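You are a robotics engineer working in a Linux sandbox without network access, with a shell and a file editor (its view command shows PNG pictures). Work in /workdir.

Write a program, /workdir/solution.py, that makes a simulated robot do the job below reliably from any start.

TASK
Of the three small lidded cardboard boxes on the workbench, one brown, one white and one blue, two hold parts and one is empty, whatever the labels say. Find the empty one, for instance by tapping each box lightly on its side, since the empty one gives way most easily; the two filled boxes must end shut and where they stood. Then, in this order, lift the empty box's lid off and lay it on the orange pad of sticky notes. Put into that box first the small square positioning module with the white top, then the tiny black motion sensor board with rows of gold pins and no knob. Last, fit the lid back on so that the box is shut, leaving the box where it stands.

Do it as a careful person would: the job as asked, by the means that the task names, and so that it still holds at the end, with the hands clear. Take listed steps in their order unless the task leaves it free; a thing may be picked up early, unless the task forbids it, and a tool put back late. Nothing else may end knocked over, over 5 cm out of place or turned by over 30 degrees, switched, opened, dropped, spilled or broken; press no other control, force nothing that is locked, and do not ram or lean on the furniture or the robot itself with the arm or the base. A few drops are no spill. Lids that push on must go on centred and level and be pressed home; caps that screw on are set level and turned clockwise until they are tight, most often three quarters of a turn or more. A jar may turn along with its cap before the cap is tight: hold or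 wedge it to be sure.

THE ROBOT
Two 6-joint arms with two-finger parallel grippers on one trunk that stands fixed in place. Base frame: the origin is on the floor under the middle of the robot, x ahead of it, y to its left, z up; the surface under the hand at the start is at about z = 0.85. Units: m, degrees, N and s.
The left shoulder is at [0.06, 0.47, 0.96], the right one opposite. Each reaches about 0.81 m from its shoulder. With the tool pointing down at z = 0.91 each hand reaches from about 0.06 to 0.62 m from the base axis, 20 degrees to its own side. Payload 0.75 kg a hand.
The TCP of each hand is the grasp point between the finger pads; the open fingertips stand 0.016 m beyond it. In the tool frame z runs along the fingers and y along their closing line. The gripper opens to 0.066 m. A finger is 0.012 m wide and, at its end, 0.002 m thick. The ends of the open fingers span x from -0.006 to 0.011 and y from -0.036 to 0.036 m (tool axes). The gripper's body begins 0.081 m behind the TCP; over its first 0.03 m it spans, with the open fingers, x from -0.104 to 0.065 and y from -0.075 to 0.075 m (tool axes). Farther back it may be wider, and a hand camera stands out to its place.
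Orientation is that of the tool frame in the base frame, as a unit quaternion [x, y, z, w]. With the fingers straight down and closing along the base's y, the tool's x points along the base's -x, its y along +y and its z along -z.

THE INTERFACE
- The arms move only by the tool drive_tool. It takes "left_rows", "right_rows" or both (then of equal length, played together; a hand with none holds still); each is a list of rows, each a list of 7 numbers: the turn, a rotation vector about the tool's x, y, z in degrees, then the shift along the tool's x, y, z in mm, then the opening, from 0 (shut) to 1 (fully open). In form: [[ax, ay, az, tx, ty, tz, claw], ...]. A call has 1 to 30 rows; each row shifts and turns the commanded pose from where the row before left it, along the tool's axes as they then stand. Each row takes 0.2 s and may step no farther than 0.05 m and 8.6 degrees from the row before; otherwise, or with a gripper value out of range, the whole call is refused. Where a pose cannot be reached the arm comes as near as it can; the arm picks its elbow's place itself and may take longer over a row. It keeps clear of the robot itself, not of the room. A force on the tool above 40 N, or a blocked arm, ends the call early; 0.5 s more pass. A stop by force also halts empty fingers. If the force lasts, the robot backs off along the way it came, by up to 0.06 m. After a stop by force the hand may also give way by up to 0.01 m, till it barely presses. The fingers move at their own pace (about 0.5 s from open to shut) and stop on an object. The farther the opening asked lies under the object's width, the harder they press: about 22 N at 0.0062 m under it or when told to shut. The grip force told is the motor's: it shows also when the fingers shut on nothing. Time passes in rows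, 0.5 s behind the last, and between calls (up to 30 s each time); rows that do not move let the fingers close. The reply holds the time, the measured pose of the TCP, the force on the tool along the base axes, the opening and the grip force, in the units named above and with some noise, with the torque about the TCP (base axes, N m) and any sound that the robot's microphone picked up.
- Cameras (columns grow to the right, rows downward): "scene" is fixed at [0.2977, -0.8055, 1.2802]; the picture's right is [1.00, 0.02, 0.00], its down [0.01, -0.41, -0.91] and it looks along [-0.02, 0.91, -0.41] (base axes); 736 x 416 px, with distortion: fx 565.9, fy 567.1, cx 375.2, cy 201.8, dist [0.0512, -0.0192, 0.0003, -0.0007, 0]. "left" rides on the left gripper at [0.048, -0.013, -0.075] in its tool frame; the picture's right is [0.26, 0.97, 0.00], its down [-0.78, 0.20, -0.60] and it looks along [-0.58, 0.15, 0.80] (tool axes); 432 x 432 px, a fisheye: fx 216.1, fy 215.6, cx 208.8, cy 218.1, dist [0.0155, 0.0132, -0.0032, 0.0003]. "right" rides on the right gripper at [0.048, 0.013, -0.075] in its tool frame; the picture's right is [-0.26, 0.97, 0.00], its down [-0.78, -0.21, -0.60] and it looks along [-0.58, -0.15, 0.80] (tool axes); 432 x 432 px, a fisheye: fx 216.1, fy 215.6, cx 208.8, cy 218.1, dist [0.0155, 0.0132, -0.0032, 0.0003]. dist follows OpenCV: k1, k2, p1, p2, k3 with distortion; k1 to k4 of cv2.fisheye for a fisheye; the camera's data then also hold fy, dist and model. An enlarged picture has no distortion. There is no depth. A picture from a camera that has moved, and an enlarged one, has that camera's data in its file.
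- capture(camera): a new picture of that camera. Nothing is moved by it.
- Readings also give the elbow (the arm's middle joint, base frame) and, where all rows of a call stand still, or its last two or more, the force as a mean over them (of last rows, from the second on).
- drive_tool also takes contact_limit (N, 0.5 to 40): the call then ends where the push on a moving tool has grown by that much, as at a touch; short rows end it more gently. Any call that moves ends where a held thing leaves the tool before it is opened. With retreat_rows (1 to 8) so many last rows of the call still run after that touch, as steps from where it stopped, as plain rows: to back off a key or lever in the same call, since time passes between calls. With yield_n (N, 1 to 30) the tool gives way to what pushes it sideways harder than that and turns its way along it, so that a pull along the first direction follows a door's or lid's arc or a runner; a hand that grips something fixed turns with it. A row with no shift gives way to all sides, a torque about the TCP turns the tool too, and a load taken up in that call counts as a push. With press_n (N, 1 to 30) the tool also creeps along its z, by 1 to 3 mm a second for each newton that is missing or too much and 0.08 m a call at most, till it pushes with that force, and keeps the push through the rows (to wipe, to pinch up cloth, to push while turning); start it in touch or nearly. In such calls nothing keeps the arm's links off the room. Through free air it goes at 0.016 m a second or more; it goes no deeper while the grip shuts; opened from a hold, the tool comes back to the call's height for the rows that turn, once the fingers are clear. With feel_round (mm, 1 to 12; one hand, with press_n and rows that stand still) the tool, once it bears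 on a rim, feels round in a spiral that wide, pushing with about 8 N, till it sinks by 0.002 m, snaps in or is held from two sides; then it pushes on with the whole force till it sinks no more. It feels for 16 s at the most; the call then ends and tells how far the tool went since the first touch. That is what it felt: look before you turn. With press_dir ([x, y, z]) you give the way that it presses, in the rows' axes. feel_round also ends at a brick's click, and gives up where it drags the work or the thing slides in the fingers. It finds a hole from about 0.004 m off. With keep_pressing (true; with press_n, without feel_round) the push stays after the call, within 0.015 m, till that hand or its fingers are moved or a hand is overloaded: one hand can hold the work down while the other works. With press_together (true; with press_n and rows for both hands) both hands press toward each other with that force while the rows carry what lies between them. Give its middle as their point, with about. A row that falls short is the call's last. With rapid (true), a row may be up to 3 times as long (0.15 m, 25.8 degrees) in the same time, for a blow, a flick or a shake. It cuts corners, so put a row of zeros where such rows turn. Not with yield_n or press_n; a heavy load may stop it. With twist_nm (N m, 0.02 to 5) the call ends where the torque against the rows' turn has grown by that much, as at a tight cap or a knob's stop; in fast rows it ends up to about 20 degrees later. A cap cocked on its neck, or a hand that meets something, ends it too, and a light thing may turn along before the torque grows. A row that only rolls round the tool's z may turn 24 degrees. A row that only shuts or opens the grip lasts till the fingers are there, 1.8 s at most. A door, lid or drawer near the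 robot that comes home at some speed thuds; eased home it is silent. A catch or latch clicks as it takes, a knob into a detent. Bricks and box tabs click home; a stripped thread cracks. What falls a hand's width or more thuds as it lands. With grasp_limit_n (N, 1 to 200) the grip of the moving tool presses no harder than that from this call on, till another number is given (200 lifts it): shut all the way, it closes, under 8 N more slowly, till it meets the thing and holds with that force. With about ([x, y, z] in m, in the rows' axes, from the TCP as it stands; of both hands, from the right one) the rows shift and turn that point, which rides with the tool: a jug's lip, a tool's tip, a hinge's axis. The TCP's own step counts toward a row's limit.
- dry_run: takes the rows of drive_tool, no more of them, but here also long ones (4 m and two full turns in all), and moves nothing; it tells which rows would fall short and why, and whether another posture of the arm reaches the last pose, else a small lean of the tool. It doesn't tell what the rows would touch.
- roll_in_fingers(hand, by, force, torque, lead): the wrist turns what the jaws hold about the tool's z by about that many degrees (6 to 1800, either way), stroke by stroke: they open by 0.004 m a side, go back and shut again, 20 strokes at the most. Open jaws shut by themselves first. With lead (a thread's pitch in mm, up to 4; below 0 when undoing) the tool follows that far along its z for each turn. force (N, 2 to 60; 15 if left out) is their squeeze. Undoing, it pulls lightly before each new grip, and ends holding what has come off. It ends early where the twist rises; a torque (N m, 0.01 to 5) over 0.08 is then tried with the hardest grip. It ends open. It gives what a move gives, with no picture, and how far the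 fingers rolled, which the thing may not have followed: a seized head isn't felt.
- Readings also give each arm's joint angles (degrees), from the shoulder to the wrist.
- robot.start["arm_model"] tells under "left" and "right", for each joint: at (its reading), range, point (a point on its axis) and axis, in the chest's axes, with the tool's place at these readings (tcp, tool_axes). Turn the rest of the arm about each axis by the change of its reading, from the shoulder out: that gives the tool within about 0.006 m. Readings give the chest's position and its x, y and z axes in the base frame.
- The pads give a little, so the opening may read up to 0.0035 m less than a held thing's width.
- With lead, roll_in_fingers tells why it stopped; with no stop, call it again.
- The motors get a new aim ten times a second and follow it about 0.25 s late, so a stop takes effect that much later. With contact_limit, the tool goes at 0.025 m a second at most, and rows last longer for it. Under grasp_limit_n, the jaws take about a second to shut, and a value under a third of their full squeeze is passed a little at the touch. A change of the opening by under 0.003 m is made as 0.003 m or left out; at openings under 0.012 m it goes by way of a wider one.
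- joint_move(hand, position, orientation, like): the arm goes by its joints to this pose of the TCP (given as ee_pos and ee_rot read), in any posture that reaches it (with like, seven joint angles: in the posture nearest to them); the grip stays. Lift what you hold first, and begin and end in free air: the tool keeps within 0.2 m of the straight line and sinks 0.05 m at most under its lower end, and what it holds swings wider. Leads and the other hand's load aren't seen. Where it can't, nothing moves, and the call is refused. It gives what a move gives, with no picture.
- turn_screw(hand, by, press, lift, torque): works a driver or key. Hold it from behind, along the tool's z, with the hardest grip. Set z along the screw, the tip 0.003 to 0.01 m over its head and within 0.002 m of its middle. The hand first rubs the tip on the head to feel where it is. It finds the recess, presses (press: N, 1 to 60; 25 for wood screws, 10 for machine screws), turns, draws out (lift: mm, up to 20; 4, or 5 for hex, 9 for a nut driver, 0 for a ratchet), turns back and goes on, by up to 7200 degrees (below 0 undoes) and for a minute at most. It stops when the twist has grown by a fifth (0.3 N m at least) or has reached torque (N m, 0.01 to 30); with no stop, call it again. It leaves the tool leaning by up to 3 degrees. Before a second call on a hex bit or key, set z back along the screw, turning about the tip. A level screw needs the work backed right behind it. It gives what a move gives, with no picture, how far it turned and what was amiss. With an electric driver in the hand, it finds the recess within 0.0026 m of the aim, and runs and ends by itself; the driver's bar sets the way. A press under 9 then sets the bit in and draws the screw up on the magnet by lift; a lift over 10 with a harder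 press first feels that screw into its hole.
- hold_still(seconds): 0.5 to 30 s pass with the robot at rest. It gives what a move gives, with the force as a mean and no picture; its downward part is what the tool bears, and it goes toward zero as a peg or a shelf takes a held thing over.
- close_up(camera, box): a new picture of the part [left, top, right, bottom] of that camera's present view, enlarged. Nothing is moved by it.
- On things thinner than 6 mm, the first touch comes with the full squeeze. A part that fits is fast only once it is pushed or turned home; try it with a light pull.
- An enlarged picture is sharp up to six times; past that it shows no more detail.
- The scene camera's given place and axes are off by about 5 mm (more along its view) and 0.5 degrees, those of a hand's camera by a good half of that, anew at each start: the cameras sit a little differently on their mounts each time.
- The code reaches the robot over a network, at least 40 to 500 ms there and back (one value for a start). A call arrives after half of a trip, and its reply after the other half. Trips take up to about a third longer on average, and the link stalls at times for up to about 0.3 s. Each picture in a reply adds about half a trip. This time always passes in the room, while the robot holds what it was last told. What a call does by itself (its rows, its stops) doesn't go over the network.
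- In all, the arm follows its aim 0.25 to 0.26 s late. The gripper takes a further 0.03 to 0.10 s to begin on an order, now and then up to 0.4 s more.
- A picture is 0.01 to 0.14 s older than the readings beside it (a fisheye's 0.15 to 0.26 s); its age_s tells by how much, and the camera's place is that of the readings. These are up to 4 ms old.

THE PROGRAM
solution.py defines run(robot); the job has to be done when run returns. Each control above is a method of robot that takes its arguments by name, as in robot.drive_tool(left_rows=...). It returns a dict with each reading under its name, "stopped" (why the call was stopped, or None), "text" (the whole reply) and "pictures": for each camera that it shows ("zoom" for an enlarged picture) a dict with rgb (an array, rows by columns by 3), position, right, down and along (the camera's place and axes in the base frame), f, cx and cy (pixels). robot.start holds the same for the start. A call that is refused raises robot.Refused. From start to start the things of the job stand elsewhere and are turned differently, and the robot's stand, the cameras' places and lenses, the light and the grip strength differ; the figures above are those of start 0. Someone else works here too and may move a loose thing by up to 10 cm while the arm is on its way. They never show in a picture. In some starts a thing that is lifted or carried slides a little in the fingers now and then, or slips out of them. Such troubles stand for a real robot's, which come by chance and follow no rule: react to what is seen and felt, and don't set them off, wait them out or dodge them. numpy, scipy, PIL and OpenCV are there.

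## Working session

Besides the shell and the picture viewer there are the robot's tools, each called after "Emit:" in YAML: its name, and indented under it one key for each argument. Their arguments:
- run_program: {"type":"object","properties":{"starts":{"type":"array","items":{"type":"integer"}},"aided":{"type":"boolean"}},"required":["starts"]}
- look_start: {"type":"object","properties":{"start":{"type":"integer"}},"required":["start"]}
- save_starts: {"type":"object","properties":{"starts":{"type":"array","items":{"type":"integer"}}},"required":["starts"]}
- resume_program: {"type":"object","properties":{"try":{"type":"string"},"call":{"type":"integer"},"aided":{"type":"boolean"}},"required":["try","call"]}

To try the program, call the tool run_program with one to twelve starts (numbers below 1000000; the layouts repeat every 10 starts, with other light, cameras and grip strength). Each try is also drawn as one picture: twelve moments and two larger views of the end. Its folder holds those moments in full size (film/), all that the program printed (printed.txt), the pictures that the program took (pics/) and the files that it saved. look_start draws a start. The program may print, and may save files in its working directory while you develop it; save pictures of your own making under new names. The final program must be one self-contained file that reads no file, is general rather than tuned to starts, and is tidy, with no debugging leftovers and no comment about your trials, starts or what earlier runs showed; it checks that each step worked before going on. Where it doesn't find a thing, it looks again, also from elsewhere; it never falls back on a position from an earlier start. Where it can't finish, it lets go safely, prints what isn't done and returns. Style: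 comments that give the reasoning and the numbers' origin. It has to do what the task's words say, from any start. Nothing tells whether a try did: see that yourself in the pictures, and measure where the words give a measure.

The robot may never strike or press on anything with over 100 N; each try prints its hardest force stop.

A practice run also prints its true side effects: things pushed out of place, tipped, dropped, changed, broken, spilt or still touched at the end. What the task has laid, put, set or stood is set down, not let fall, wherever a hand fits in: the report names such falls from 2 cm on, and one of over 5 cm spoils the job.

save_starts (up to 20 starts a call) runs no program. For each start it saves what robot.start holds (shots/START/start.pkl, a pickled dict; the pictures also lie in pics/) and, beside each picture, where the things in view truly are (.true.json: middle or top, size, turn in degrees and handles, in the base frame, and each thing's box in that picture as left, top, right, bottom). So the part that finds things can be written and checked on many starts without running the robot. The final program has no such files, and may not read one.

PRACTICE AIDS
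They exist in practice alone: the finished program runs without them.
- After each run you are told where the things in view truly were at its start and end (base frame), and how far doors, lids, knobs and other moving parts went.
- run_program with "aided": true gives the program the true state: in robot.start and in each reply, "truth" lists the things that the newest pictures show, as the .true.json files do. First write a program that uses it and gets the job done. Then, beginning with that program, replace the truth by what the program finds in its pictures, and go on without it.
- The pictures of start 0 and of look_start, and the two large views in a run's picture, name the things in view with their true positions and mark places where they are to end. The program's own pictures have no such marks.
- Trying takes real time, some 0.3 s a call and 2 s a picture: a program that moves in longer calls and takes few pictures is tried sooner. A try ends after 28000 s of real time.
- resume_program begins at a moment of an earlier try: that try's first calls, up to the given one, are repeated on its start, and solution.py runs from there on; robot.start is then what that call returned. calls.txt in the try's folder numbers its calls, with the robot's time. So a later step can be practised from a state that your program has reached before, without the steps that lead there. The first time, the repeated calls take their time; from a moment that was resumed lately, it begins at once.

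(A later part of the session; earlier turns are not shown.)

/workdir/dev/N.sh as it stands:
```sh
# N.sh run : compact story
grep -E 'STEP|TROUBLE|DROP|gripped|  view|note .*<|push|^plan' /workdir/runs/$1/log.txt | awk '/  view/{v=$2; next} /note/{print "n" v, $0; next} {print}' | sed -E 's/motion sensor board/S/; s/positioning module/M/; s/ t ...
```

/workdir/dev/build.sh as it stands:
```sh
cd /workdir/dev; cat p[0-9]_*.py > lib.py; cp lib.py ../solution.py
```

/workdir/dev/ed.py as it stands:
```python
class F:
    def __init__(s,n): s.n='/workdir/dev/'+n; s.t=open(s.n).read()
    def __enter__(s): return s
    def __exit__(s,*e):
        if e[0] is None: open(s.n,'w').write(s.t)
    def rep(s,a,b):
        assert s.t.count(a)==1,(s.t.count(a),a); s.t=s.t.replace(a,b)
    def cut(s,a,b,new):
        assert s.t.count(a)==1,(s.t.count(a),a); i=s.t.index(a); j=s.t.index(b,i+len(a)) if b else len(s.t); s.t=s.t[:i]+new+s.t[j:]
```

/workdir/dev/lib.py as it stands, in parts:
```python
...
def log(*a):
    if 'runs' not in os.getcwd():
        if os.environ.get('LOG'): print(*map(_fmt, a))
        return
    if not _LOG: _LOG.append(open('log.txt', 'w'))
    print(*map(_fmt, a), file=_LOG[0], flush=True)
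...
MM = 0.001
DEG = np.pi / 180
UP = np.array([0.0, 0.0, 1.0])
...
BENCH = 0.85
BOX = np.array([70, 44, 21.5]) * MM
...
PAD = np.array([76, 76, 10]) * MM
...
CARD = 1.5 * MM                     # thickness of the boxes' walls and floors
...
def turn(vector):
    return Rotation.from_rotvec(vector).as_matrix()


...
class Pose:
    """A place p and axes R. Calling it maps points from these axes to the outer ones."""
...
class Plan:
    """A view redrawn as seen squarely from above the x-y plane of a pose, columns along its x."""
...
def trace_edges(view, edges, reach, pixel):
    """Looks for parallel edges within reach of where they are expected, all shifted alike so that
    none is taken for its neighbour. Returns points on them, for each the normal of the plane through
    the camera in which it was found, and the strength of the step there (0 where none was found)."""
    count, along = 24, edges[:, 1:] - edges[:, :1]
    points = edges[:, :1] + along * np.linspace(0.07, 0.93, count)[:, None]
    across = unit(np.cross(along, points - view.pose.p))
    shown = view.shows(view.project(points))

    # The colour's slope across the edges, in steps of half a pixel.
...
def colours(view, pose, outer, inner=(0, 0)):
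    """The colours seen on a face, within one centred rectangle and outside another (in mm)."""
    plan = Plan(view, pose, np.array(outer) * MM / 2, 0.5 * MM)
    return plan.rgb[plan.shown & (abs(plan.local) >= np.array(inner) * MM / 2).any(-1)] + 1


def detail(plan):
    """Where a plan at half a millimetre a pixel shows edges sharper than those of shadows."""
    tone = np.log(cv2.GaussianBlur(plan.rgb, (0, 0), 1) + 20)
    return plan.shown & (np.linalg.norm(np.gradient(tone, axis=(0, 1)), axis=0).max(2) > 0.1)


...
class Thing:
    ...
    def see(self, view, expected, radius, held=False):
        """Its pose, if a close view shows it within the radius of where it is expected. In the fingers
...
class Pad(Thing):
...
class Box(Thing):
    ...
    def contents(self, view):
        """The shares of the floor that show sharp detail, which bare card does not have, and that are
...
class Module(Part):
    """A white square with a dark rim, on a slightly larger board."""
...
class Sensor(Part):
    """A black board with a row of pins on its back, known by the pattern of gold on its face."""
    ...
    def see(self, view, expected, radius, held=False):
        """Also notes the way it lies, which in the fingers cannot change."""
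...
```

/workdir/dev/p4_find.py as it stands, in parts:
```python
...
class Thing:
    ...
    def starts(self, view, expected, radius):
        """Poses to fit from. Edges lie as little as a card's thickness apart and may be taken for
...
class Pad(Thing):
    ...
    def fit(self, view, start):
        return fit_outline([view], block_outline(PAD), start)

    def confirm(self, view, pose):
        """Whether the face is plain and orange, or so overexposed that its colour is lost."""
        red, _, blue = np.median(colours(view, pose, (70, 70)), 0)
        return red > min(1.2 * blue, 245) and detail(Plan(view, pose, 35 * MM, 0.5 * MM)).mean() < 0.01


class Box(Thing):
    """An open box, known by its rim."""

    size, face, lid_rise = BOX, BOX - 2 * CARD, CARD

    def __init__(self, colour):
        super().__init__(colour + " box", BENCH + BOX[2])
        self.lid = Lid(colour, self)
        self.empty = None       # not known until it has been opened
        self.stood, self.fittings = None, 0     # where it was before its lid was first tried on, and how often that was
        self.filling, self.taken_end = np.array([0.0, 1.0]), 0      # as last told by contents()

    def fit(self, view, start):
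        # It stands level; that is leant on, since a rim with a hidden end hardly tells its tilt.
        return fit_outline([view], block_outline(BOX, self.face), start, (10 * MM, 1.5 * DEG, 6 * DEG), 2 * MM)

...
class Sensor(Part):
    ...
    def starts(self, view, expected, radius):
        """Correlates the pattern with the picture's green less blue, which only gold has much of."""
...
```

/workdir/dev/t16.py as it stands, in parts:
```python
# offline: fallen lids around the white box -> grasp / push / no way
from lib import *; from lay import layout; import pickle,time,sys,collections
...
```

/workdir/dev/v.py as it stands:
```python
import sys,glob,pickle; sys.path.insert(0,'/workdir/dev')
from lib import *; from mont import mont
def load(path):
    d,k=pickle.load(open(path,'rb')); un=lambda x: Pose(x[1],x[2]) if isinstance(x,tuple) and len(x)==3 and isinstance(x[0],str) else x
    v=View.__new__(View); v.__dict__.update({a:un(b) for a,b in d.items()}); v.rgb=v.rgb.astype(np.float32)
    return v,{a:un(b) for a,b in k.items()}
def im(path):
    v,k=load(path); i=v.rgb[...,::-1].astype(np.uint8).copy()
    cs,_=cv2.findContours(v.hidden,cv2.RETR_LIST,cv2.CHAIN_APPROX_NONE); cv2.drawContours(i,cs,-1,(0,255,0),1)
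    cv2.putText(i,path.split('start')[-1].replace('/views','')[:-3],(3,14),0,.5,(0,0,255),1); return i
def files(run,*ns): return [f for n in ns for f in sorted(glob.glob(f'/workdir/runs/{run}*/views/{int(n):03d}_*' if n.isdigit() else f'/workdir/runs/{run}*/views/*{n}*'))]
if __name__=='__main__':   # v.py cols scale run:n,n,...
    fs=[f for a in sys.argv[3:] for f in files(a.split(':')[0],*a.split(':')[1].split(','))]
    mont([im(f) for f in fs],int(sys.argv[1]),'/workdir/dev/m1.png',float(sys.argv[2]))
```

```bash
cd /workdir/dev; sh N.sh 039_start21 700 | head -4; grep -E 'view|fit pad|guesses pad|note pad' ../runs/039_start21/log.txt | head -60 | cut -c1-130
```

```text
STEP survey 0|n2 white lid <[377 40 873] yaw 90|n3 white lid <[382 41 874] yaw 90|n4 white lid <[379 39 873] yaw 90|n6 white lid <[379 46 875] yaw 86|n7 white lid <[374 42 874] yaw 86|n8 white lid <[378 36 871] yaw 85|n12 brown lid <[281 198 872] yaw 89|n15 M <[431. 132 857] yaw 39|n18 S <[ 373 -119 860] yaw 128|n38 blue lid <[251 43 870] yaw 89|n70 TROUBLE not found: pad of sticky notes|
STEP survey 359|n118 TROUBLE not found: pad of sticky notes|
STEP survey 641|n164 TROUBLE not found: pad of sticky notes|
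  view 1 wide
  view 2 scan white lid
  view 3 look white lid
  view 4 look white lid
  view 5 wide
  view 6 scan white lid
  view 7 look white lid
  view 8 look white lid
  view 9 wide
  view 10 scan blue lid
  view 11 scan blue lid
  view 12 scan blue lid
  guesses pad of sticky notes [0.72, 0.72, 0.64, 0.58]
  view 13 scan pad of sticky notes
    fit pad of sticky notes <[380.2  36.8 868.1] yaw -0.9 tilt [ 4.1 -0.7]> 0.56
    fit pad of sticky notes <[381.3  40.8 864.2] yaw -1.1 tilt [2.2 0.6]> 0.75
    fit pad of sticky notes <[381.3  40.8 864.2] yaw -1.1 tilt [2.2 0.6]> 0.75
    fit pad of sticky notes <[379.6  40.8 864.3] yaw -0.5 tilt [10.7 -1.2]> 0.74
    fit pad of sticky notes <[381.3  40.8 864.2] yaw -1.1 tilt [2.2 0.5]> 0.75
    fit pad of sticky notes <[381.3  40.8 864.2] yaw -1.1 tilt [2.2 0.6]> 0.75
    fit pad of sticky notes <[379.7  40.8 864.2] yaw -0.6 tilt [10.7 -1.2]> 0.75
    fit pad of sticky notes <[379.7  40.8 864.2] yaw -0.6 tilt [10.7 -1.2]> 0.74
    fit pad of sticky notes <[379.7  40.8 864.2] yaw -0.5 tilt [10.7 -1.2]> 0.74
    fit pad of sticky notes <[379.7  40.8 864.2] yaw -0.6 tilt [10.7 -1.2]> 0.74
    fit pad of sticky notes <[379.7  40.8 864.2] yaw -0.6 tilt [10.7 -1.2]> 0.74
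    fit pad of sticky notes <[381.3  40.8 864.3] yaw -1.1 tilt [2.2 0.5]> 0.75
    fit pad of sticky notes <[381.3  40.8 864.2] yaw -1.1 tilt [2.2 0.6]> 0.75
    fit pad of sticky notes <[379.6  40.8 864.3] yaw -0.5 tilt [10.7 -1.2]> 0.74
    fit pad of sticky notes <[381.3  40.8 864.2] yaw -1.1 tilt [2.2 0.6]> 0.75
    fit pad of sticky notes <[381.3  40.8 864.2] yaw -1.1 tilt [2.2 0.6]> 0.75
  note pad of sticky notes None left level [ 0.6 -0.5] rise -1.78
  view 14 scan pad of sticky notes
    fit pad of sticky notes <[266.7 211.3 854.7] yaw -1.3 tilt [-0.6 -5.1]> 0.69
    fit pad of sticky notes <[266.7 211.3 854.7] yaw -1.3 tilt [-0.6 -5.1]> 0.69
    fit pad of sticky notes <[266.7 211.3 854.7] yaw -1.3 tilt [-0.6 -5.1]> 0.69
    fit pad of sticky notes <[266.7 211.3 854.7] yaw -1.3 tilt [-0.6 -5.1]> 0.69
    fit pad of sticky notes <[266.7 211.3 854.7] yaw -1.3 tilt [-0.6 -5.1]> 0.69
    fit pad of sticky notes <[266.7 211.7 853.7] yaw -1.4 tilt [-0.8 -5.5]> 0.64
    fit pad of sticky notes <[266.7 211.3 854.6] yaw 88.8 tilt [-0.6 -5.1]> 0.69
    fit pad of sticky notes <[266.7 211.3 854.6] yaw 88.8 tilt [-0.6 -5.1]> 0.69
    fit pad of sticky notes <[266.7 211.3 854.6] yaw 88.8 tilt [-0.6 -5.1]> 0.69
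    fit pad of sticky notes <[266.4 213.3 850.4] yaw 88.6 tilt [-1.2 -7.3]> 0.67
    fit pad of sticky notes <[266.7 211.3 854.6] yaw 88.8 tilt [-0.6 -5.1]> 0.69
    fit pad of sticky notes <[267.6 204.9 868. ] yaw 89.2 tilt [0.4 0.7]> 0.71
    fit pad of sticky notes <[267.6 204.9 868. ] yaw 89.2 tilt [0.4 0.8]> 0.71
    fit pad of sticky notes <[267.6 204.9 868.1] yaw 89.2 tilt [0.5 0.8]> 0.70
    fit pad of sticky notes <[266.7 211.2 854.8] yaw 88.8 tilt [-0.6 -5. ]> 0.68
    fit pad of sticky notes <[267.7 208.4 868.3] yaw 89.7 tilt [1.  8.3]> 0.56
  note pad of sticky notes None left level [ 0.6 -0.5] rise -1.78
  view 15 scan positioning module
  view 16 scan motion sensor board
  view 17 scan motion sensor board
  view 18 scan motion sensor board
  view 19 wide
  view 20 scan blue lid
  view 21 scan blue lid
  guesses pad of sticky notes [0.94, 0.74, 0.59, 0.51]
  view 22 scan pad of sticky notes
    fit pad of sticky notes <[ 285.9 -118.9  860. ] yaw 0.0 tilt [0. 0.]> 0.00
    fit pad of sticky notes <[ 286.3 -119.6  860.3] yaw 56.5 tilt [ 1.  -1.6]> 0.99
```

```bash
cd /workdir/dev && cat > t37.py <<'EOF'
# pad statistics in every stored view where a pad fit was good
import re,sys,glob
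from v import *
rows=[]
for run in sorted(glob.glob('/workdir/runs/0[23]*_start*')):
    if int(run.split('/')[-1][:3])<26: continue
    try: lines=open(run+'/log.txt').read().split('\n')
    except: continue
    n=None; done=set()
    for l in lines:
        m=re.match(r'  view (\d+)',l)
        if m: n=int(m[1])
        m=re.match(r'    fit pad of sticky notes <\[ *(\S+) +(\S+) +(\S+) *\] yaw (\S+) tilt \[ *(\S+) +(\S+) *\]> (\S+)',l)
        if m and float(m[7])>.88 and n not in done and len(done)<8:
            f=glob.glob(f'{run}/views/{n:03d}_*')
            if not f: continue
            done.add(n)
            v,kk=load(f[0]); x,y,z,yaw,tx,ty,q=map(float,m.groups())
            pose=Pose(np.array([x,y,z])*MM, turn(np.array([-ty,tx,0])*DEG)@turn(UP*yaw*DEG))
            c=np.median(colours(v,pose,(70,70)),0); d=detail(Plan(v,pose,35*MM,.5*MM)).mean()
            rows.append((run.split('/')[-1],n,x,y,q,c,d))
pickle.dump(rows,open('t37.pk','wb'))
print(len(rows))
for r in sorted(rows,key=lambda r:r[5][0]/r[5][2])[:28]: print(r[:5],r[5].round(),round(r[5][0]/r[5][2],2),round(r[6],3))
print()
for r in sorted(rows,key=lambda r:-r[6])[:10]: print(r[:5],r[5].round(),round(r[5][0]/r[5][2],2),round(r[6],3))
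EOF
python3 t37.py;  python3 v.py 4 0.7 039_start21:19,22,23,2,12,38,15,18
```

```text
99
('039_start21', 175, 281.5, -113.0, 1.0) [221. 211. 194.] 1.14 0.0
('039_start21', 81, 282.7, -114.0, 1.0) [204. 196. 179.] 1.14 0.0
('039_start21', 129, 282.5, -113.7, 1.0) [215. 206. 188.] 1.14 0.0
('032_start11', 50, 289.7, -122.1, 1.0) [256. 255. 218.] 1.17 0.0
('032_start11', 62, 294.4, -116.7, 1.0) [256. 253. 218.] 1.18 0.0
('036_start11', 22, 288.6, -120.3, 0.99) [256. 254. 217.] 1.18 0.0
('036_start11', 55, 291.7, -118.7, 1.0) [256. 251. 216.] 1.19 0.0
('032_start11', 46, 292.4, -118.5, 1.0) [256. 256. 216.] 1.19 0.0
('039_start21', 124, 286.2, -119.8, 0.99) [236. 222. 199.] 1.19 0.0
('039_start21', 76, 285.7, -119.6, 0.99) [214. 202. 180.] 1.19 0.0
('039_start21', 22, 286.3, -119.6, 0.99) [216. 204. 182.] 1.19 0.0
('039_start21', 219, 286.6, -119.7, 0.99) [209. 197. 176.] 1.19 0.0
('039_start21', 170, 286.3, -119.6, 0.99) [213. 200. 179.] 1.19 0.0
('032_start11', 58, 295.3, -116.1, 1.0) [256. 248. 214.] 1.2 0.0
('032_start11', 53, 287.3, -116.8, 1.0) [256. 241. 208.] 1.23 0.0
('032_start11', 60, 295.1, -116.1, 1.0) [256. 240. 206.] 1.24 0.0
('036_start11', 49, 293.7, -117.2, 1.0) [256. 240. 206.] 1.24 0.0
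('038_start3', 22, 251.0, -139.2, 0.94) [256. 230. 205.] 1.25 0.0
('032_start11', 64, 294.4, -116.8, 1.0) [256. 236. 203.] 1.26 0.0
('032_start11', 23, 285.5, -110.9, 1.0) [256. 238. 203.] 1.26 0.0
('039_start27', 53, 237.7, -41.1, 0.99) [215. 189. 169.] 1.28 0.0
('036_start26', 37, 302.9, 7.0, 1.0) [256. 235. 199.] 1.28 0.0
('039_start28', 34, 296.3, 90.5, 1.0) [256. 226. 198.] 1.29 0.0
('031_start3', 64, 256.1, -131.6, 1.0) [252. 217. 194.] 1.29 0.0
('031_start3', 72, 255.7, -132.8, 1.0) [252. 218. 195.] 1.3 0.0
('031_start8', 32, 296.0, 87.0, 1.0) [255. 245. 197.] 1.3 0.0
('031_start3', 33, 251.4, -134.7, 0.96) [252. 216. 192.] 1.31 0.0
('036_start26', 11, 306.0, 3.2, 1.0) [256. 230. 194.] 1.32 0.0

('031_start3', 33, 251.4, -134.7, 0.96) [252. 216. 192.] 1.31 0.0
('031_start3', 64, 256.1, -131.6, 1.0) [252. 217. 194.] 1.29 0.0
('031_start3', 72, 255.7, -132.8, 1.0) [252. 218. 195.] 1.3 0.0
('031_start5', 63, 234.7, -162.2, 0.99) [255. 199. 152.] 1.68 0.0
('031_start5', 84, 238.4, -158.0, 1.0) [255. 199. 140.] 1.82 0.0
('031_start5', 94, 237.3, -158.7, 1.0) [255. 190. 135.] 1.9 0.0
('031_start6', 9, 310.1, 3.3, 1.0) [235. 198. 162.] 1.45 0.0
('031_start6', 10, 304.9, 5.9, 1.0) [219. 183. 146.] 1.5 0.0
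('031_start6', 11, 306.4, 3.3, 1.0) [233. 194. 156.] 1.49 0.0
('031_start6', 54, 303.0, 7.5, 1.0) [231. 189. 148.] 1.56 0.0
```

View /workdir/dev/m1.png

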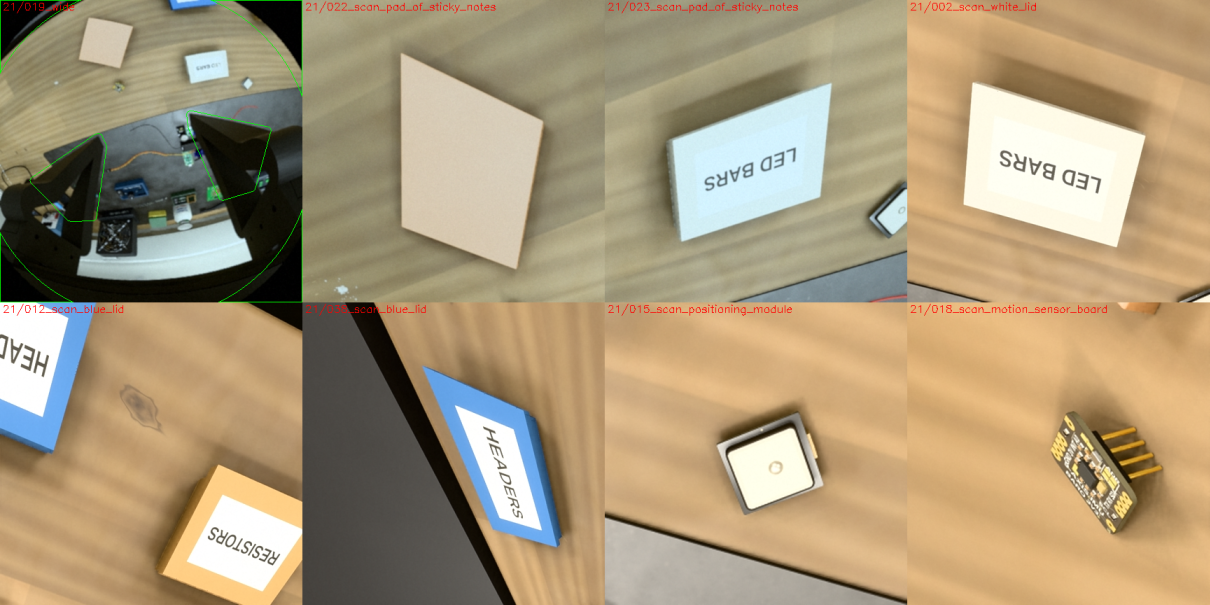

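```bash
cd /workdir/dev && python3 - <<'EOF'
from ed import F
with F('p4_find.py') as f:
    f.cut('''        """Whether the face is plain and orange, or''','''class Box(Thing)''','''        """Whether the face is plain and warm in colour. No more can be asked: its sheen and a cold camera
        leave red only a tenth over blue, and overexposure nothing."""
        red, _, blue = np.median(colours(view, pose, (70, 70)), 0)
        return red > min(blue, 245) and detail(Plan(view, pose, 35 * MM, 0.5 * MM)).mean() < 0.01


''')
EOF
sh build.sh; ls ../shots | sort -n | tr '\n' ' '
```

```text
0 1 2 3 4 5 6 7 8 9 10 11 12 13 14 15 16 17 18 19 
```

Emit:
save_starts:
  starts: [100,101,102,103,104,105,106,107,108,109,110,111,112,113,114,115,116,117,118,119]

```text
shots/100: start.pkl, pics/000_scene.true.json, pics/000_right.true.json, pics/000_left.true.json
shots/101: start.pkl, pics/000_scene.true.json, pics/000_right.true.json, pics/000_left.true.json
shots/102: start.pkl, 
shots/103: start.pkl, 
shots/104: start.pkl, 
shots/105: start.pkl, 
shots/106: start.pkl, 
shots/107: start.pkl, pics/000_scene.true.json, pics/000_right.true.json, pics/000_left.true.json
shots/108: start.pkl, pics/000_scene.true.json, pics/000_right.true.json, pics/000_left.true.json
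shots/109: start.pkl, pics/000_scene.true.json, pics/000_right.true.json, pics/000_left.true.json
shots/110: start.pkl, pics/000_scene.true.json, pics/000_right.true.json, pics/000_left.true.json
shots/111: start.pkl, 
shots/112: start.pkl, 
shots/113: start.pkl, pics/000_scene.true.json, pics/000_right.true.json, pics/000_left.true.json
shots/114: start.pkl, pics/000_scene.true.json, pics/000_right.true.json, pics/000_left.true.json
shots/115: start.pkl, 
shots/116: start.pkl, 
shots/117: start.pkl, 
shots/118: start.pkl, 
shots/119: start.pkl, pics/000_scene.true.json, pics/000_right.true.json, pics/000_left.true.json
```

Emit:
save_starts:
  starts: [120,121,122,123,124,125,126,127,128,129,130,131,132,133,134,135,136,137,138,139]

```text
shots/120: start.pkl, pics/000_scene.true.json, pics/000_right.true.json, pics/000_left.true.json
shots/121: start.pkl, pics/000_scene.true.json, pics/000_right.true.json, pics/000_left.true.json
shots/122: start.pkl, 
shots/123: start.pkl, pics/000_scene.true.json, pics/000_right.true.json, pics/000_left.true.json
shots/124: start.pkl, 
shots/125: start.pkl, 
shots/126: start.pkl, 
shots/127: start.pkl, pics/000_scene.true.json, pics/000_right.true.json, pics/000_left.true.json
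shots/128: start.pkl, pics/000_scene.true.json, pics/000_right.true.json, pics/000_left.true.json
shots/129: start.pkl, pics/000_scene.true.json, pics/000_right.true.json, pics/000_left.true.json
shots/130: start.pkl, pics/000_scene.true.json, pics/000_right.true.json, pics/000_left.true.json
shots/131: start.pkl, 
shots/132: start.pkl, 
shots/133: start.pkl, pics/000_scene.true.json, pics/000_right.true.json, pics/000_left.true.json
shots/134: start.pkl, 
shots/135: start.pkl, pics/000_scene.true.json, pics/000_right.true.json, pics/000_left.true.json
shots/136: start.pkl, 
shots/137: start.pkl, 
shots/138: start.pkl, pics/000_scene.true.json, pics/000_right.true.json, pics/000_left.true.json
shots/139: start.pkl, pics/000_scene.true.json, pics/000_right.true.json, pics/000_left.true.json
```

Emit:
save_starts:
  starts: [140,141,142,143,144,145,146,147,148,149,150,151,152,153,154,155,156,157,158,159]

```text
shots/140: start.pkl, 
shots/141: start.pkl, 
shots/142: start.pkl, pics/000_scene.true.json, pics/000_right.true.json, pics/000_left.true.json
shots/143: start.pkl, pics/000_scene.true.json, pics/000_right.true.json, pics/000_left.true.json
shots/144: start.pkl, 
shots/145: start.pkl, 
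shots/146: start.pkl, pics/000_scene.true.json, pics/000_right.true.json, pics/000_left.true.json
shots/147: start.pkl, pics/000_scene.true.json, pics/000_right.true.json, pics/000_left.true.json
shots/148: start.pkl, pics/000_scene.true.json, pics/000_right.true.json, pics/000_left.true.json
shots/149: start.pkl, pics/000_scene.true.json, pics/000_right.true.json, pics/000_left.true.json
shots/150: start.pkl, pics/000_scene.true.json, pics/000_right.true.json, pics/000_left.true.json
shots/151: start.pkl, 
shots/152: start.pkl, 
shots/153: start.pkl, pics/000_scene.true.json, pics/000_right.true.json, pics/000_left.true.json
shots/154: start.pkl, pics/000_scene.true.json, pics/000_right.true.json, pics/000_left.true.json
shots/155: start.pkl, 
shots/156: start.pkl, pics/000_scene.true.json, pics/000_right.true.json, pics/000_left.true.json
shots/157: start.pkl, 
shots/158: start.pkl, pics/000_scene.true.json, pics/000_right.true.json, pics/000_left.true.json
shots/159: start.pkl, pics/000_scene.true.json, pics/000_right.true.json, pics/000_left.true.json
```

```bash
cd /workdir/dev && cat > t38.py <<'EOF'
import glob,pickle,numpy as np,cv2,os
rows=[]
for d in sorted(glob.glob('/workdir/shots/*'),key=lambda d:int(d.split('/')[-1])):
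    s=pickle.load(open(d+'/start.pkl','rb')); n=int(d.split('/')[-1])
    for side in ('left','right'):
        if side not in s['pictures']: continue
        im=s['pictures'][side]['rgb'].astype(np.float32)
        wood=im[20:150,120:310].reshape(-1,3); c=np.median(wood,0)
        g=im.mean(2)[20:150,120:310]; noise=np.median(abs(g-cv2.GaussianBlur(g,(0,0),1.2)))
        G=im.mean(2); a=np.hypot(*np.gradient(G)); b=np.hypot(*np.gradient(cv2.GaussianBlur(G,(0,0),2)))
        m=b>np.percentile(b,98); sharp=np.percentile(a[m],90)/np.percentile(b[m],90)
        rows.append((n,side,c,noise,sharp))
def show(t,key):
    r=sorted(rows,key=key); print(t)
    for x in r[:5]+r[-5:]: print('  ',x[0],x[1],x[2].round(),round(float(x[3]),2),round(float(x[4]),2),round(float(key(x)),2))
print(len(rows))
show('bright',lambda x:x[2].mean()); show('r/b',lambda x:x[2][0]/x[2][2]); show('noise',lambda x:x[3]/x[2].mean()*100); show('sharp',lambda x:x[4])
EOF
python3 t38.py
```

```text
160
bright
   100 left [77. 69. 59.] 0.99 2.16 68.33
   120 left [80. 76. 67.] 1.46 1.9 74.33
   110 left [85. 80. 68.] 0.83 2.29 77.67
   140 left [78. 77. 78.] 1.44 2.34 77.67
   130 left [85. 81. 70.] 0.66 2.43 78.67
   153 right [235. 191. 138.] 0.87 2.3 188.0
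   132 right [234. 188. 145.] 1.68 2.32 189.0
   3 right [234. 191. 143.] 1.51 2.32 189.33
   1 right [252. 199. 140.] 1.11 2.18 197.0
   156 right [254. 203. 141.] 1.2 2.3 199.33
r/b
   140 left [78. 77. 78.] 1.44 2.34 1.0
   150 left [97. 94. 89.] 0.92 2.86 1.09
   10 left [90. 87. 80.] 1.24 2.31 1.12
   0 left [108. 102.  93.] 1.15 2.47 1.16
   120 left [80. 76. 67.] 1.46 1.9 1.19
   8 right [193. 147.  95.] 1.17 2.19 2.03
   5 right [179. 137.  87.] 1.37 2.23 2.06
   100 right [185. 138.  87.] 1.27 2.76 2.13
   120 right [174. 130.  81.] 1.5 2.77 2.15
   138 right [217. 158. 101.] 1.01 1.89 2.15
noise
   153 right [235. 191. 138.] 0.87 2.3 0.46
   117 right [208. 166. 116.] 0.83 1.81 0.51
   11 right [233. 189. 133.] 0.96 2.34 0.52
   159 left [233. 188. 137.] 0.97 1.81 0.52
   17 right [211. 162. 114.] 0.91 2.83 0.56
   100 left [77. 69. 59.] 0.99 2.16 1.45
   140 right [146. 118.  92.] 1.75 2.74 1.47
   5 left [155. 126.  84.] 1.97 2.24 1.62
   140 left [78. 77. 78.] 1.44 2.34 1.86
   120 left [80. 76. 67.] 1.46 1.9 1.97
sharp
   104 right [201. 162. 117.] 1.29 1.72 1.72
   141 left [166. 133.  97.] 1.13 1.75 1.75
   114 left [184. 150. 111.] 1.01 1.76 1.76
   151 right [163. 125.  85.] 0.9 1.76 1.76
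   122 left [162. 133.  95.] 1.69 1.79 1.79
   115 left [163. 136. 100.] 1.31 2.89 2.89
   3 left [174. 158. 114.] 1.17 2.91 2.91
   134 left [165. 139.  98.] 1.46 2.97 2.97
   107 right [189. 157. 113.] 1.51 3.0 3.0
   142 right [212. 169. 117.] 1.19 3.12 3.12
```

```bash
cd /workdir/dev && cat > t39.py <<'EOF'
# stress the detectors with colour casts, exposure, blur and grain on views where they worked
import re,sys,glob,multiprocessing as mp,collections
from v import *
import lib
MK={'white lid':lambda:Box('white').lid,'blue lid':lambda:Box('blue').lid,'brown lid':lambda:Box('brown').lid,'pad of sticky notes':lambda:Pad('p',BENCH+PAD[2]),
    'positioning module':lambda:Module('m'),'motion sensor board':lambda:Sensor('s'),'white box':lambda:Box('white')}
CASES={'same':([1,1,1],0,0),'cold':([.87,1,1.15],0,0),'warm':([1.08,1,.85],0,0),'dark':([.72]*3,0,0),'bright':([1.22]*3,0,0),'blur':([1]*3,1.5,0),'grain':([1]*3,0,4)}
jobs=[]
for run in sorted(glob.glob('/workdir/runs/'+sys.argv[1]+'*')):
    cnt=collections.Counter(); n=None
    for l in open(run+'/log.txt'):
        m=re.match(r'  view (\d+) (\w+)',l)
        if m: n,kind=int(m[1]),m[2]
        m=re.match(r'  note ([a-z ]+) <',l)
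        if m and cnt[m[1],kind]<(1 if kind=='scan' else 2) and n:
            cnt[m[1],kind]+=1; jobs.append((glob.glob(f'{run}/views/{n:03d}_*')[0],m[1],kind))
def job(j):
    f,name,kind=j; out={}
    for c,(g,b,s) in CASES.items():
        v,k=load(f); e=k.get('expected') or Pose(k['point']); t=MK[name](); t.pose=e; t.lost=kind=='scan'
        im=v.rgb*np.float32(g)
        if b: im=cv2.GaussianBlur(im,(0,0),b)
        if s: im=im+cv2.GaussianBlur(np.random.default_rng(0).normal(0,s*2.5,im.shape).astype(np.float32),(0,0),.7)
        v.rgb=np.clip(im,0,255)
        p=t.see(v,e,.015); out[c]=p is not None
        if p and name=='white box':
            t.pose=p
            try: out[c]=tuple(t.contents(v)[0].round(2))
            except Trouble: out[c]='little'
    return j,out
res=mp.Pool(2).map(job,jobs,1); tot=collections.Counter(); bad=collections.defaultdict(list)
for (f,name,kind),o in res:
    if not o['same']: continue
    tot[name,kind]+=1
    for c in CASES:
        if not o[c]: bad[name,kind,c].append(f.split('start')[1].replace('/views/',':')[:6])
    if name=='white box': print(f.split('start')[1].replace('/views/',':')[:6],*[f'{c}:{o[c][0]}/{o[c][1]}' for c in CASES if type(o[c])==tuple])
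for k,b in sorted(bad.items()): print(k,len(b),'/',tot[k[:2]],b[:5])
EOF
time python3 t39.py 039
```

```text
22:045 same:0.02/0.05 cold:0.02/0.05 warm:0.01/0.05 dark:0.01/0.05 bright:0.02/0.05 blur:0.02/0.05 grain:0.02/0.05
22:053 same:0.01/0.03 cold:0.01/0.03 warm:0.01/0.03 dark:0.0/0.03 bright:0.01/0.03 blur:0.01/0.03 grain:0.01/0.03
23:058 same:0.0/0.02 cold:0.01/0.02 warm:0.0/0.02 dark:0.0/0.02 bright:0.01/0.02 blur:0.0/0.02 grain:0.0/0.02
23:065 same:0.01/0.03 cold:0.01/0.03 warm:0.01/0.03 dark:0.01/0.03 bright:0.01/0.03 blur:0.01/0.03 grain:0.01/0.03
24:020 same:0.0/0.01 cold:0.0/0.01 warm:0.0/0.01 dark:0.0/0.01 bright:0.0/0.01 grain:0.0/0.01
24:028 same:0.01/0.03 cold:0.01/0.03 warm:0.01/0.02 dark:0.0/0.03 bright:0.01/0.02 blur:0.01/0.03 grain:0.01/0.03
25:044 same:0.02/0.04 cold:0.02/0.04 warm:0.02/0.04 dark:0.01/0.04 bright:0.02/0.04 blur:0.02/0.04 grain:0.02/0.04
25:052 same:0.02/0.04 cold:0.02/0.04 warm:0.01/0.04 dark:0.01/0.04 bright:0.02/0.04 blur:0.01/0.04 grain:0.02/0.04
27:058 same:0.01/0.03 cold:0.01/0.03 warm:0.01/0.03 dark:0.01/0.03 bright:0.01/0.03 grain:0.01/0.03
27:066 same:0.01/0.04 cold:0.01/0.04 warm:0.01/0.04 dark:0.01/0.04 bright:0.01/0.04 blur:0.01/0.04 grain:0.01/0.04
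28:047 same:0.0/0.0 cold:0.0/0.0 warm:0.0/0.0 dark:0.0/0.0 bright:0.0/0.0 grain:0.0/0.0
28:063 same:0.0/0.01 cold:0.0/0.01 warm:0.0/0.01 dark:0.0/0.01 bright:0.0/0.01 blur:0.0/0.01 grain:0.0/0.01
29:052 same:0.01/0.03 cold:0.01/0.03 warm:0.01/0.03 dark:0.01/0.03 bright:0.01/0.03 blur:0.01/0.03 grain:0.01/0.03
29:065 same:0.01/0.04 cold:0.01/0.04 warm:0.01/0.04 dark:0.01/0.04 bright:0.01/0.04 blur:0.01/0.04 grain:0.01/0.04
30:031 same:0.01/0.02 cold:0.01/0.02 warm:0.01/0.02 dark:0.01/0.02 bright:0.02/0.02 blur:0.01/0.02 grain:0.01/0.02
30:042 same:0.02/0.02 cold:0.02/0.02 warm:0.02/0.02 dark:0.01/0.02 bright:0.02/0.02 blur:0.01/0.02 grain:0.02/0.02
36:028 same:0.03/0.0 cold:0.03/0.0 warm:0.03/0.0 dark:0.03/0.0 bright:0.03/0.0 blur:0.01/0.0 grain:0.03/0.0
36:036 same:0.05/0.07 cold:0.05/0.08 warm:0.05/0.07 dark:0.04/0.07 bright:0.05/0.07 blur:0.05/0.07 grain:0.05/0.07
('pad of sticky notes', 'scan', 'cold') 2 / 9 ['27:053', '28:034']
('positioning module', 'look', 'bright') 1 / 18 ['28:059']
('white box', 'look', 'blur') 3 / 18 ['24:020', '27:058', '28:047']
real	2m5.430s
user	4m4.084s
sys	0m0.857s
```

```bash
cd /workdir/dev && python3 - <<'EOF'
from ed import F
with F('p4_find.py') as f:
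    f.rep('''        """Whether the face is plain and warm in colour. No more can be asked: its sheen and a cold camera
        leave red only a tenth over blue, and overexposure nothing."""''','''        """Whether the face is plain and not bluish. No more can be asked of its orange: with its sheen, a
        cold camera leaves red hardly over blue."""''')
    f.rep("return red > min(blue, 245) and","return red > 0.9 * blue and")
EOF
sh build.sh; cat > t40.py <<'EOF'
# best fit quality per look, by thing
import re,glob,collections,sys,numpy as np
Q=collections.defaultdict(list)
for run in [r for a in sys.argv[1:] for r in sorted(glob.glob('/workdir/runs/'+a+'*'))]:
    q=[];n=None
    try: L=open(run+'/log.txt').read().split('\n')
    except: continue
    for l in L:
        m=re.match(r'  view (\d+) (look|held|scan|wide)',l)
        if m: n,kind,q=int(m[1]),m[2],[]
        m=re.match(r'    fit .*> (\S+)$',l)
        if m: q.append(float(m[1]))
        m=re.match(r'(  note|regard) ([a-z ]+) (<|None)',l)
        if m and kind in('look','held') and q: Q[m[2],kind].append((max(q),m[3]=='<',run.split('/')[-1].replace('start','')+':%d'%n))
for k,v in sorted(Q.items()):
    ok=sorted(x for x in v if x[1]); no=sorted((x for x in v if not x[1]),reverse=True)
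    print(k,len(ok),'low:',[(a,c) for a,_,c in ok[:4]],'| missed',len(no),[(a,c) for a,_,c in no[:5]])
EOF
python3 t40.py 032 036 039; python3 v.py 4 0.7 039_start24:20 039_start27:58 039_start28:47,59
```

```text
('brown lid', 'look') 8 low: [(0.99, '036_19:3'), (0.99, '036_19:4'), (0.99, '039_29:3'), (0.99, '039_29:4')] | missed 0 []
('motion sensor board', 'held') 48 low: [(0.63, '039_23:77'), (0.87, '032_13:59'), (0.89, '039_36:41'), (0.9, '036_26:52')] | missed 0 []
('motion sensor board', 'look') 49 low: [(0.91, '039_36:38'), (0.91, '039_36:39'), (0.92, '032_26:38'), (0.92, '039_30:44')] | missed 3 [(0.61, '039_22:55'), (0.57, '039_27:69'), (0.54, '036_20:43')]
('pad of sticky notes', 'look') 32 low: [(0.98, '039_25:46'), (0.99, '036_19:39'), (1.0, '032_10:34'), (1.0, '032_11:105')] | missed 4 [(1.0, '032_11:66'), (1.0, '032_11:62'), (1.0, '032_11:58'), (1.0, '032_11:46')]
('positioning module', 'held') 52 low: [(0.79, '036_11:59'), (0.82, '036_10:38'), (0.82, '039_23:70'), (0.84, '036_20:40')] | missed 0 []
('positioning module', 'look') 83 low: [(0.79, '032_10:49'), (0.83, '032_10:47'), (0.84, '032_10:63'), (0.85, '032_10:55')] | missed 6 [(0.42, '032_13:47'), (0.42, '032_11:108'), (0.34, '032_19:40'), (0.13, '036_19:41'), (0.08, '039_30:35')]
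('white box', 'look') 186 low: [(0.83, '036_11:42'), (0.91, '036_11:73'), (0.95, '039_28:64'), (0.96, '032_26:36')] | missed 0 []
('white lid', 'held') 179 low: [(0.82, '039_24:38'), (0.86, '032_26:46'), (0.86, '036_19:35'), (0.86, '039_27:80')] | missed 0 []
('white lid', 'look') 319 low: [(0.77, '036_11:50'), (0.79, '039_36:24'), (0.8, '036_11:52'), (0.82, '039_25:69')] | missed 9 [(0.8, '032_11:81'), (0.79, '032_26:61'), (0.79, '032_17:54'), (0.78, '032_26:52'), (0.78, '032_11:77')]
```

View /workdir/dev/m1.png

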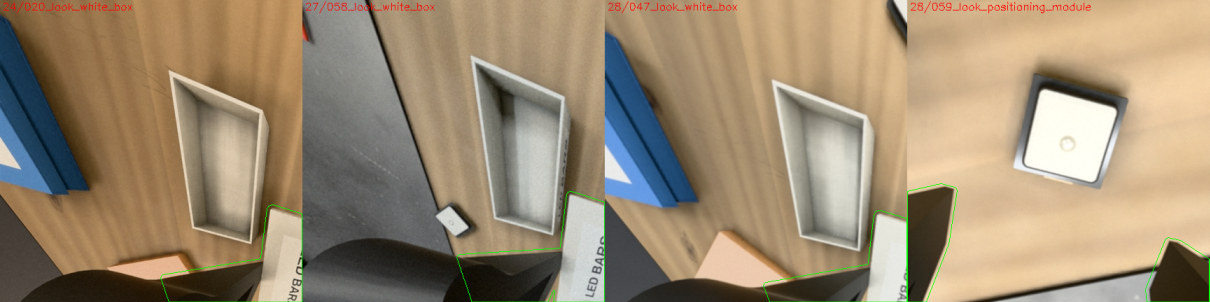

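```bash
cd /workdir/dev && python3 - <<'EOF'
from ed import F
with F('p4_find.py') as f:
    f.rep('''    size, face, lid_rise = BOX, BOX - 2 * CARD, CARD
''','''    size, face, lid_rise = BOX, BOX - 2 * CARD, CARD
    enough = 0.72       # seen at a slant by a soft lens, the two edges of one side's rim merge
''')
EOF
sh build.sh; cat > t41.py <<'EOF'
from v import *
for f in files('039_start24','20')+files('039_start27','58')+files('039_start28','47'):
    for b in (0,.8,1.2,1.5,2):
        v,k=load(f); e=k['expected']; t=Box('white')
        if b: v.rgb=cv2.GaussianBlur(v.rgb,(0,0),b)
        p,q=max((t.fit(v,s) for s in t.starts(v,e,.02)),key=lambda x:x[1]); print(f[18:33],b,(p.p*1000).round(1),round(q,2))
EOF
python3 t41.py
```

```text
start24/views/0 0 [378.6 110.4 870.3] 1.0
start24/views/0 0.8 [378.6 110.4 870.2] 0.99
start24/views/0 1.2 [378.6 110.4 870.2] 0.95
start24/views/0 1.5 [378.7 110.3 870.3] 0.81
start24/views/0 2 [378.9 110.1 870.9] 0.62
start27/views/0 0 [381.8 236.8 870. ] 0.98
start27/views/0 0.8 [381.8 236.8 869.9] 0.96
start27/views/0 1.2 [381.8 236.8 870. ] 0.85
start27/views/0 1.5 [381.6 237.  870.3] 0.8
start27/views/0 2 [379.3 237.9 873.2] 0.65
start28/views/0 0 [382.  195.1 869.8] 0.97
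start28/views/0 0.8 [382.  195.1 869.7] 0.93
start28/views/0 1.2 [382.1 195.1 869.8] 0.77
start28/views/0 1.5 [382.1 195.1 869.9] 0.67
start28/views/0 2 [382.5 194.3 872.9] 0.61
```

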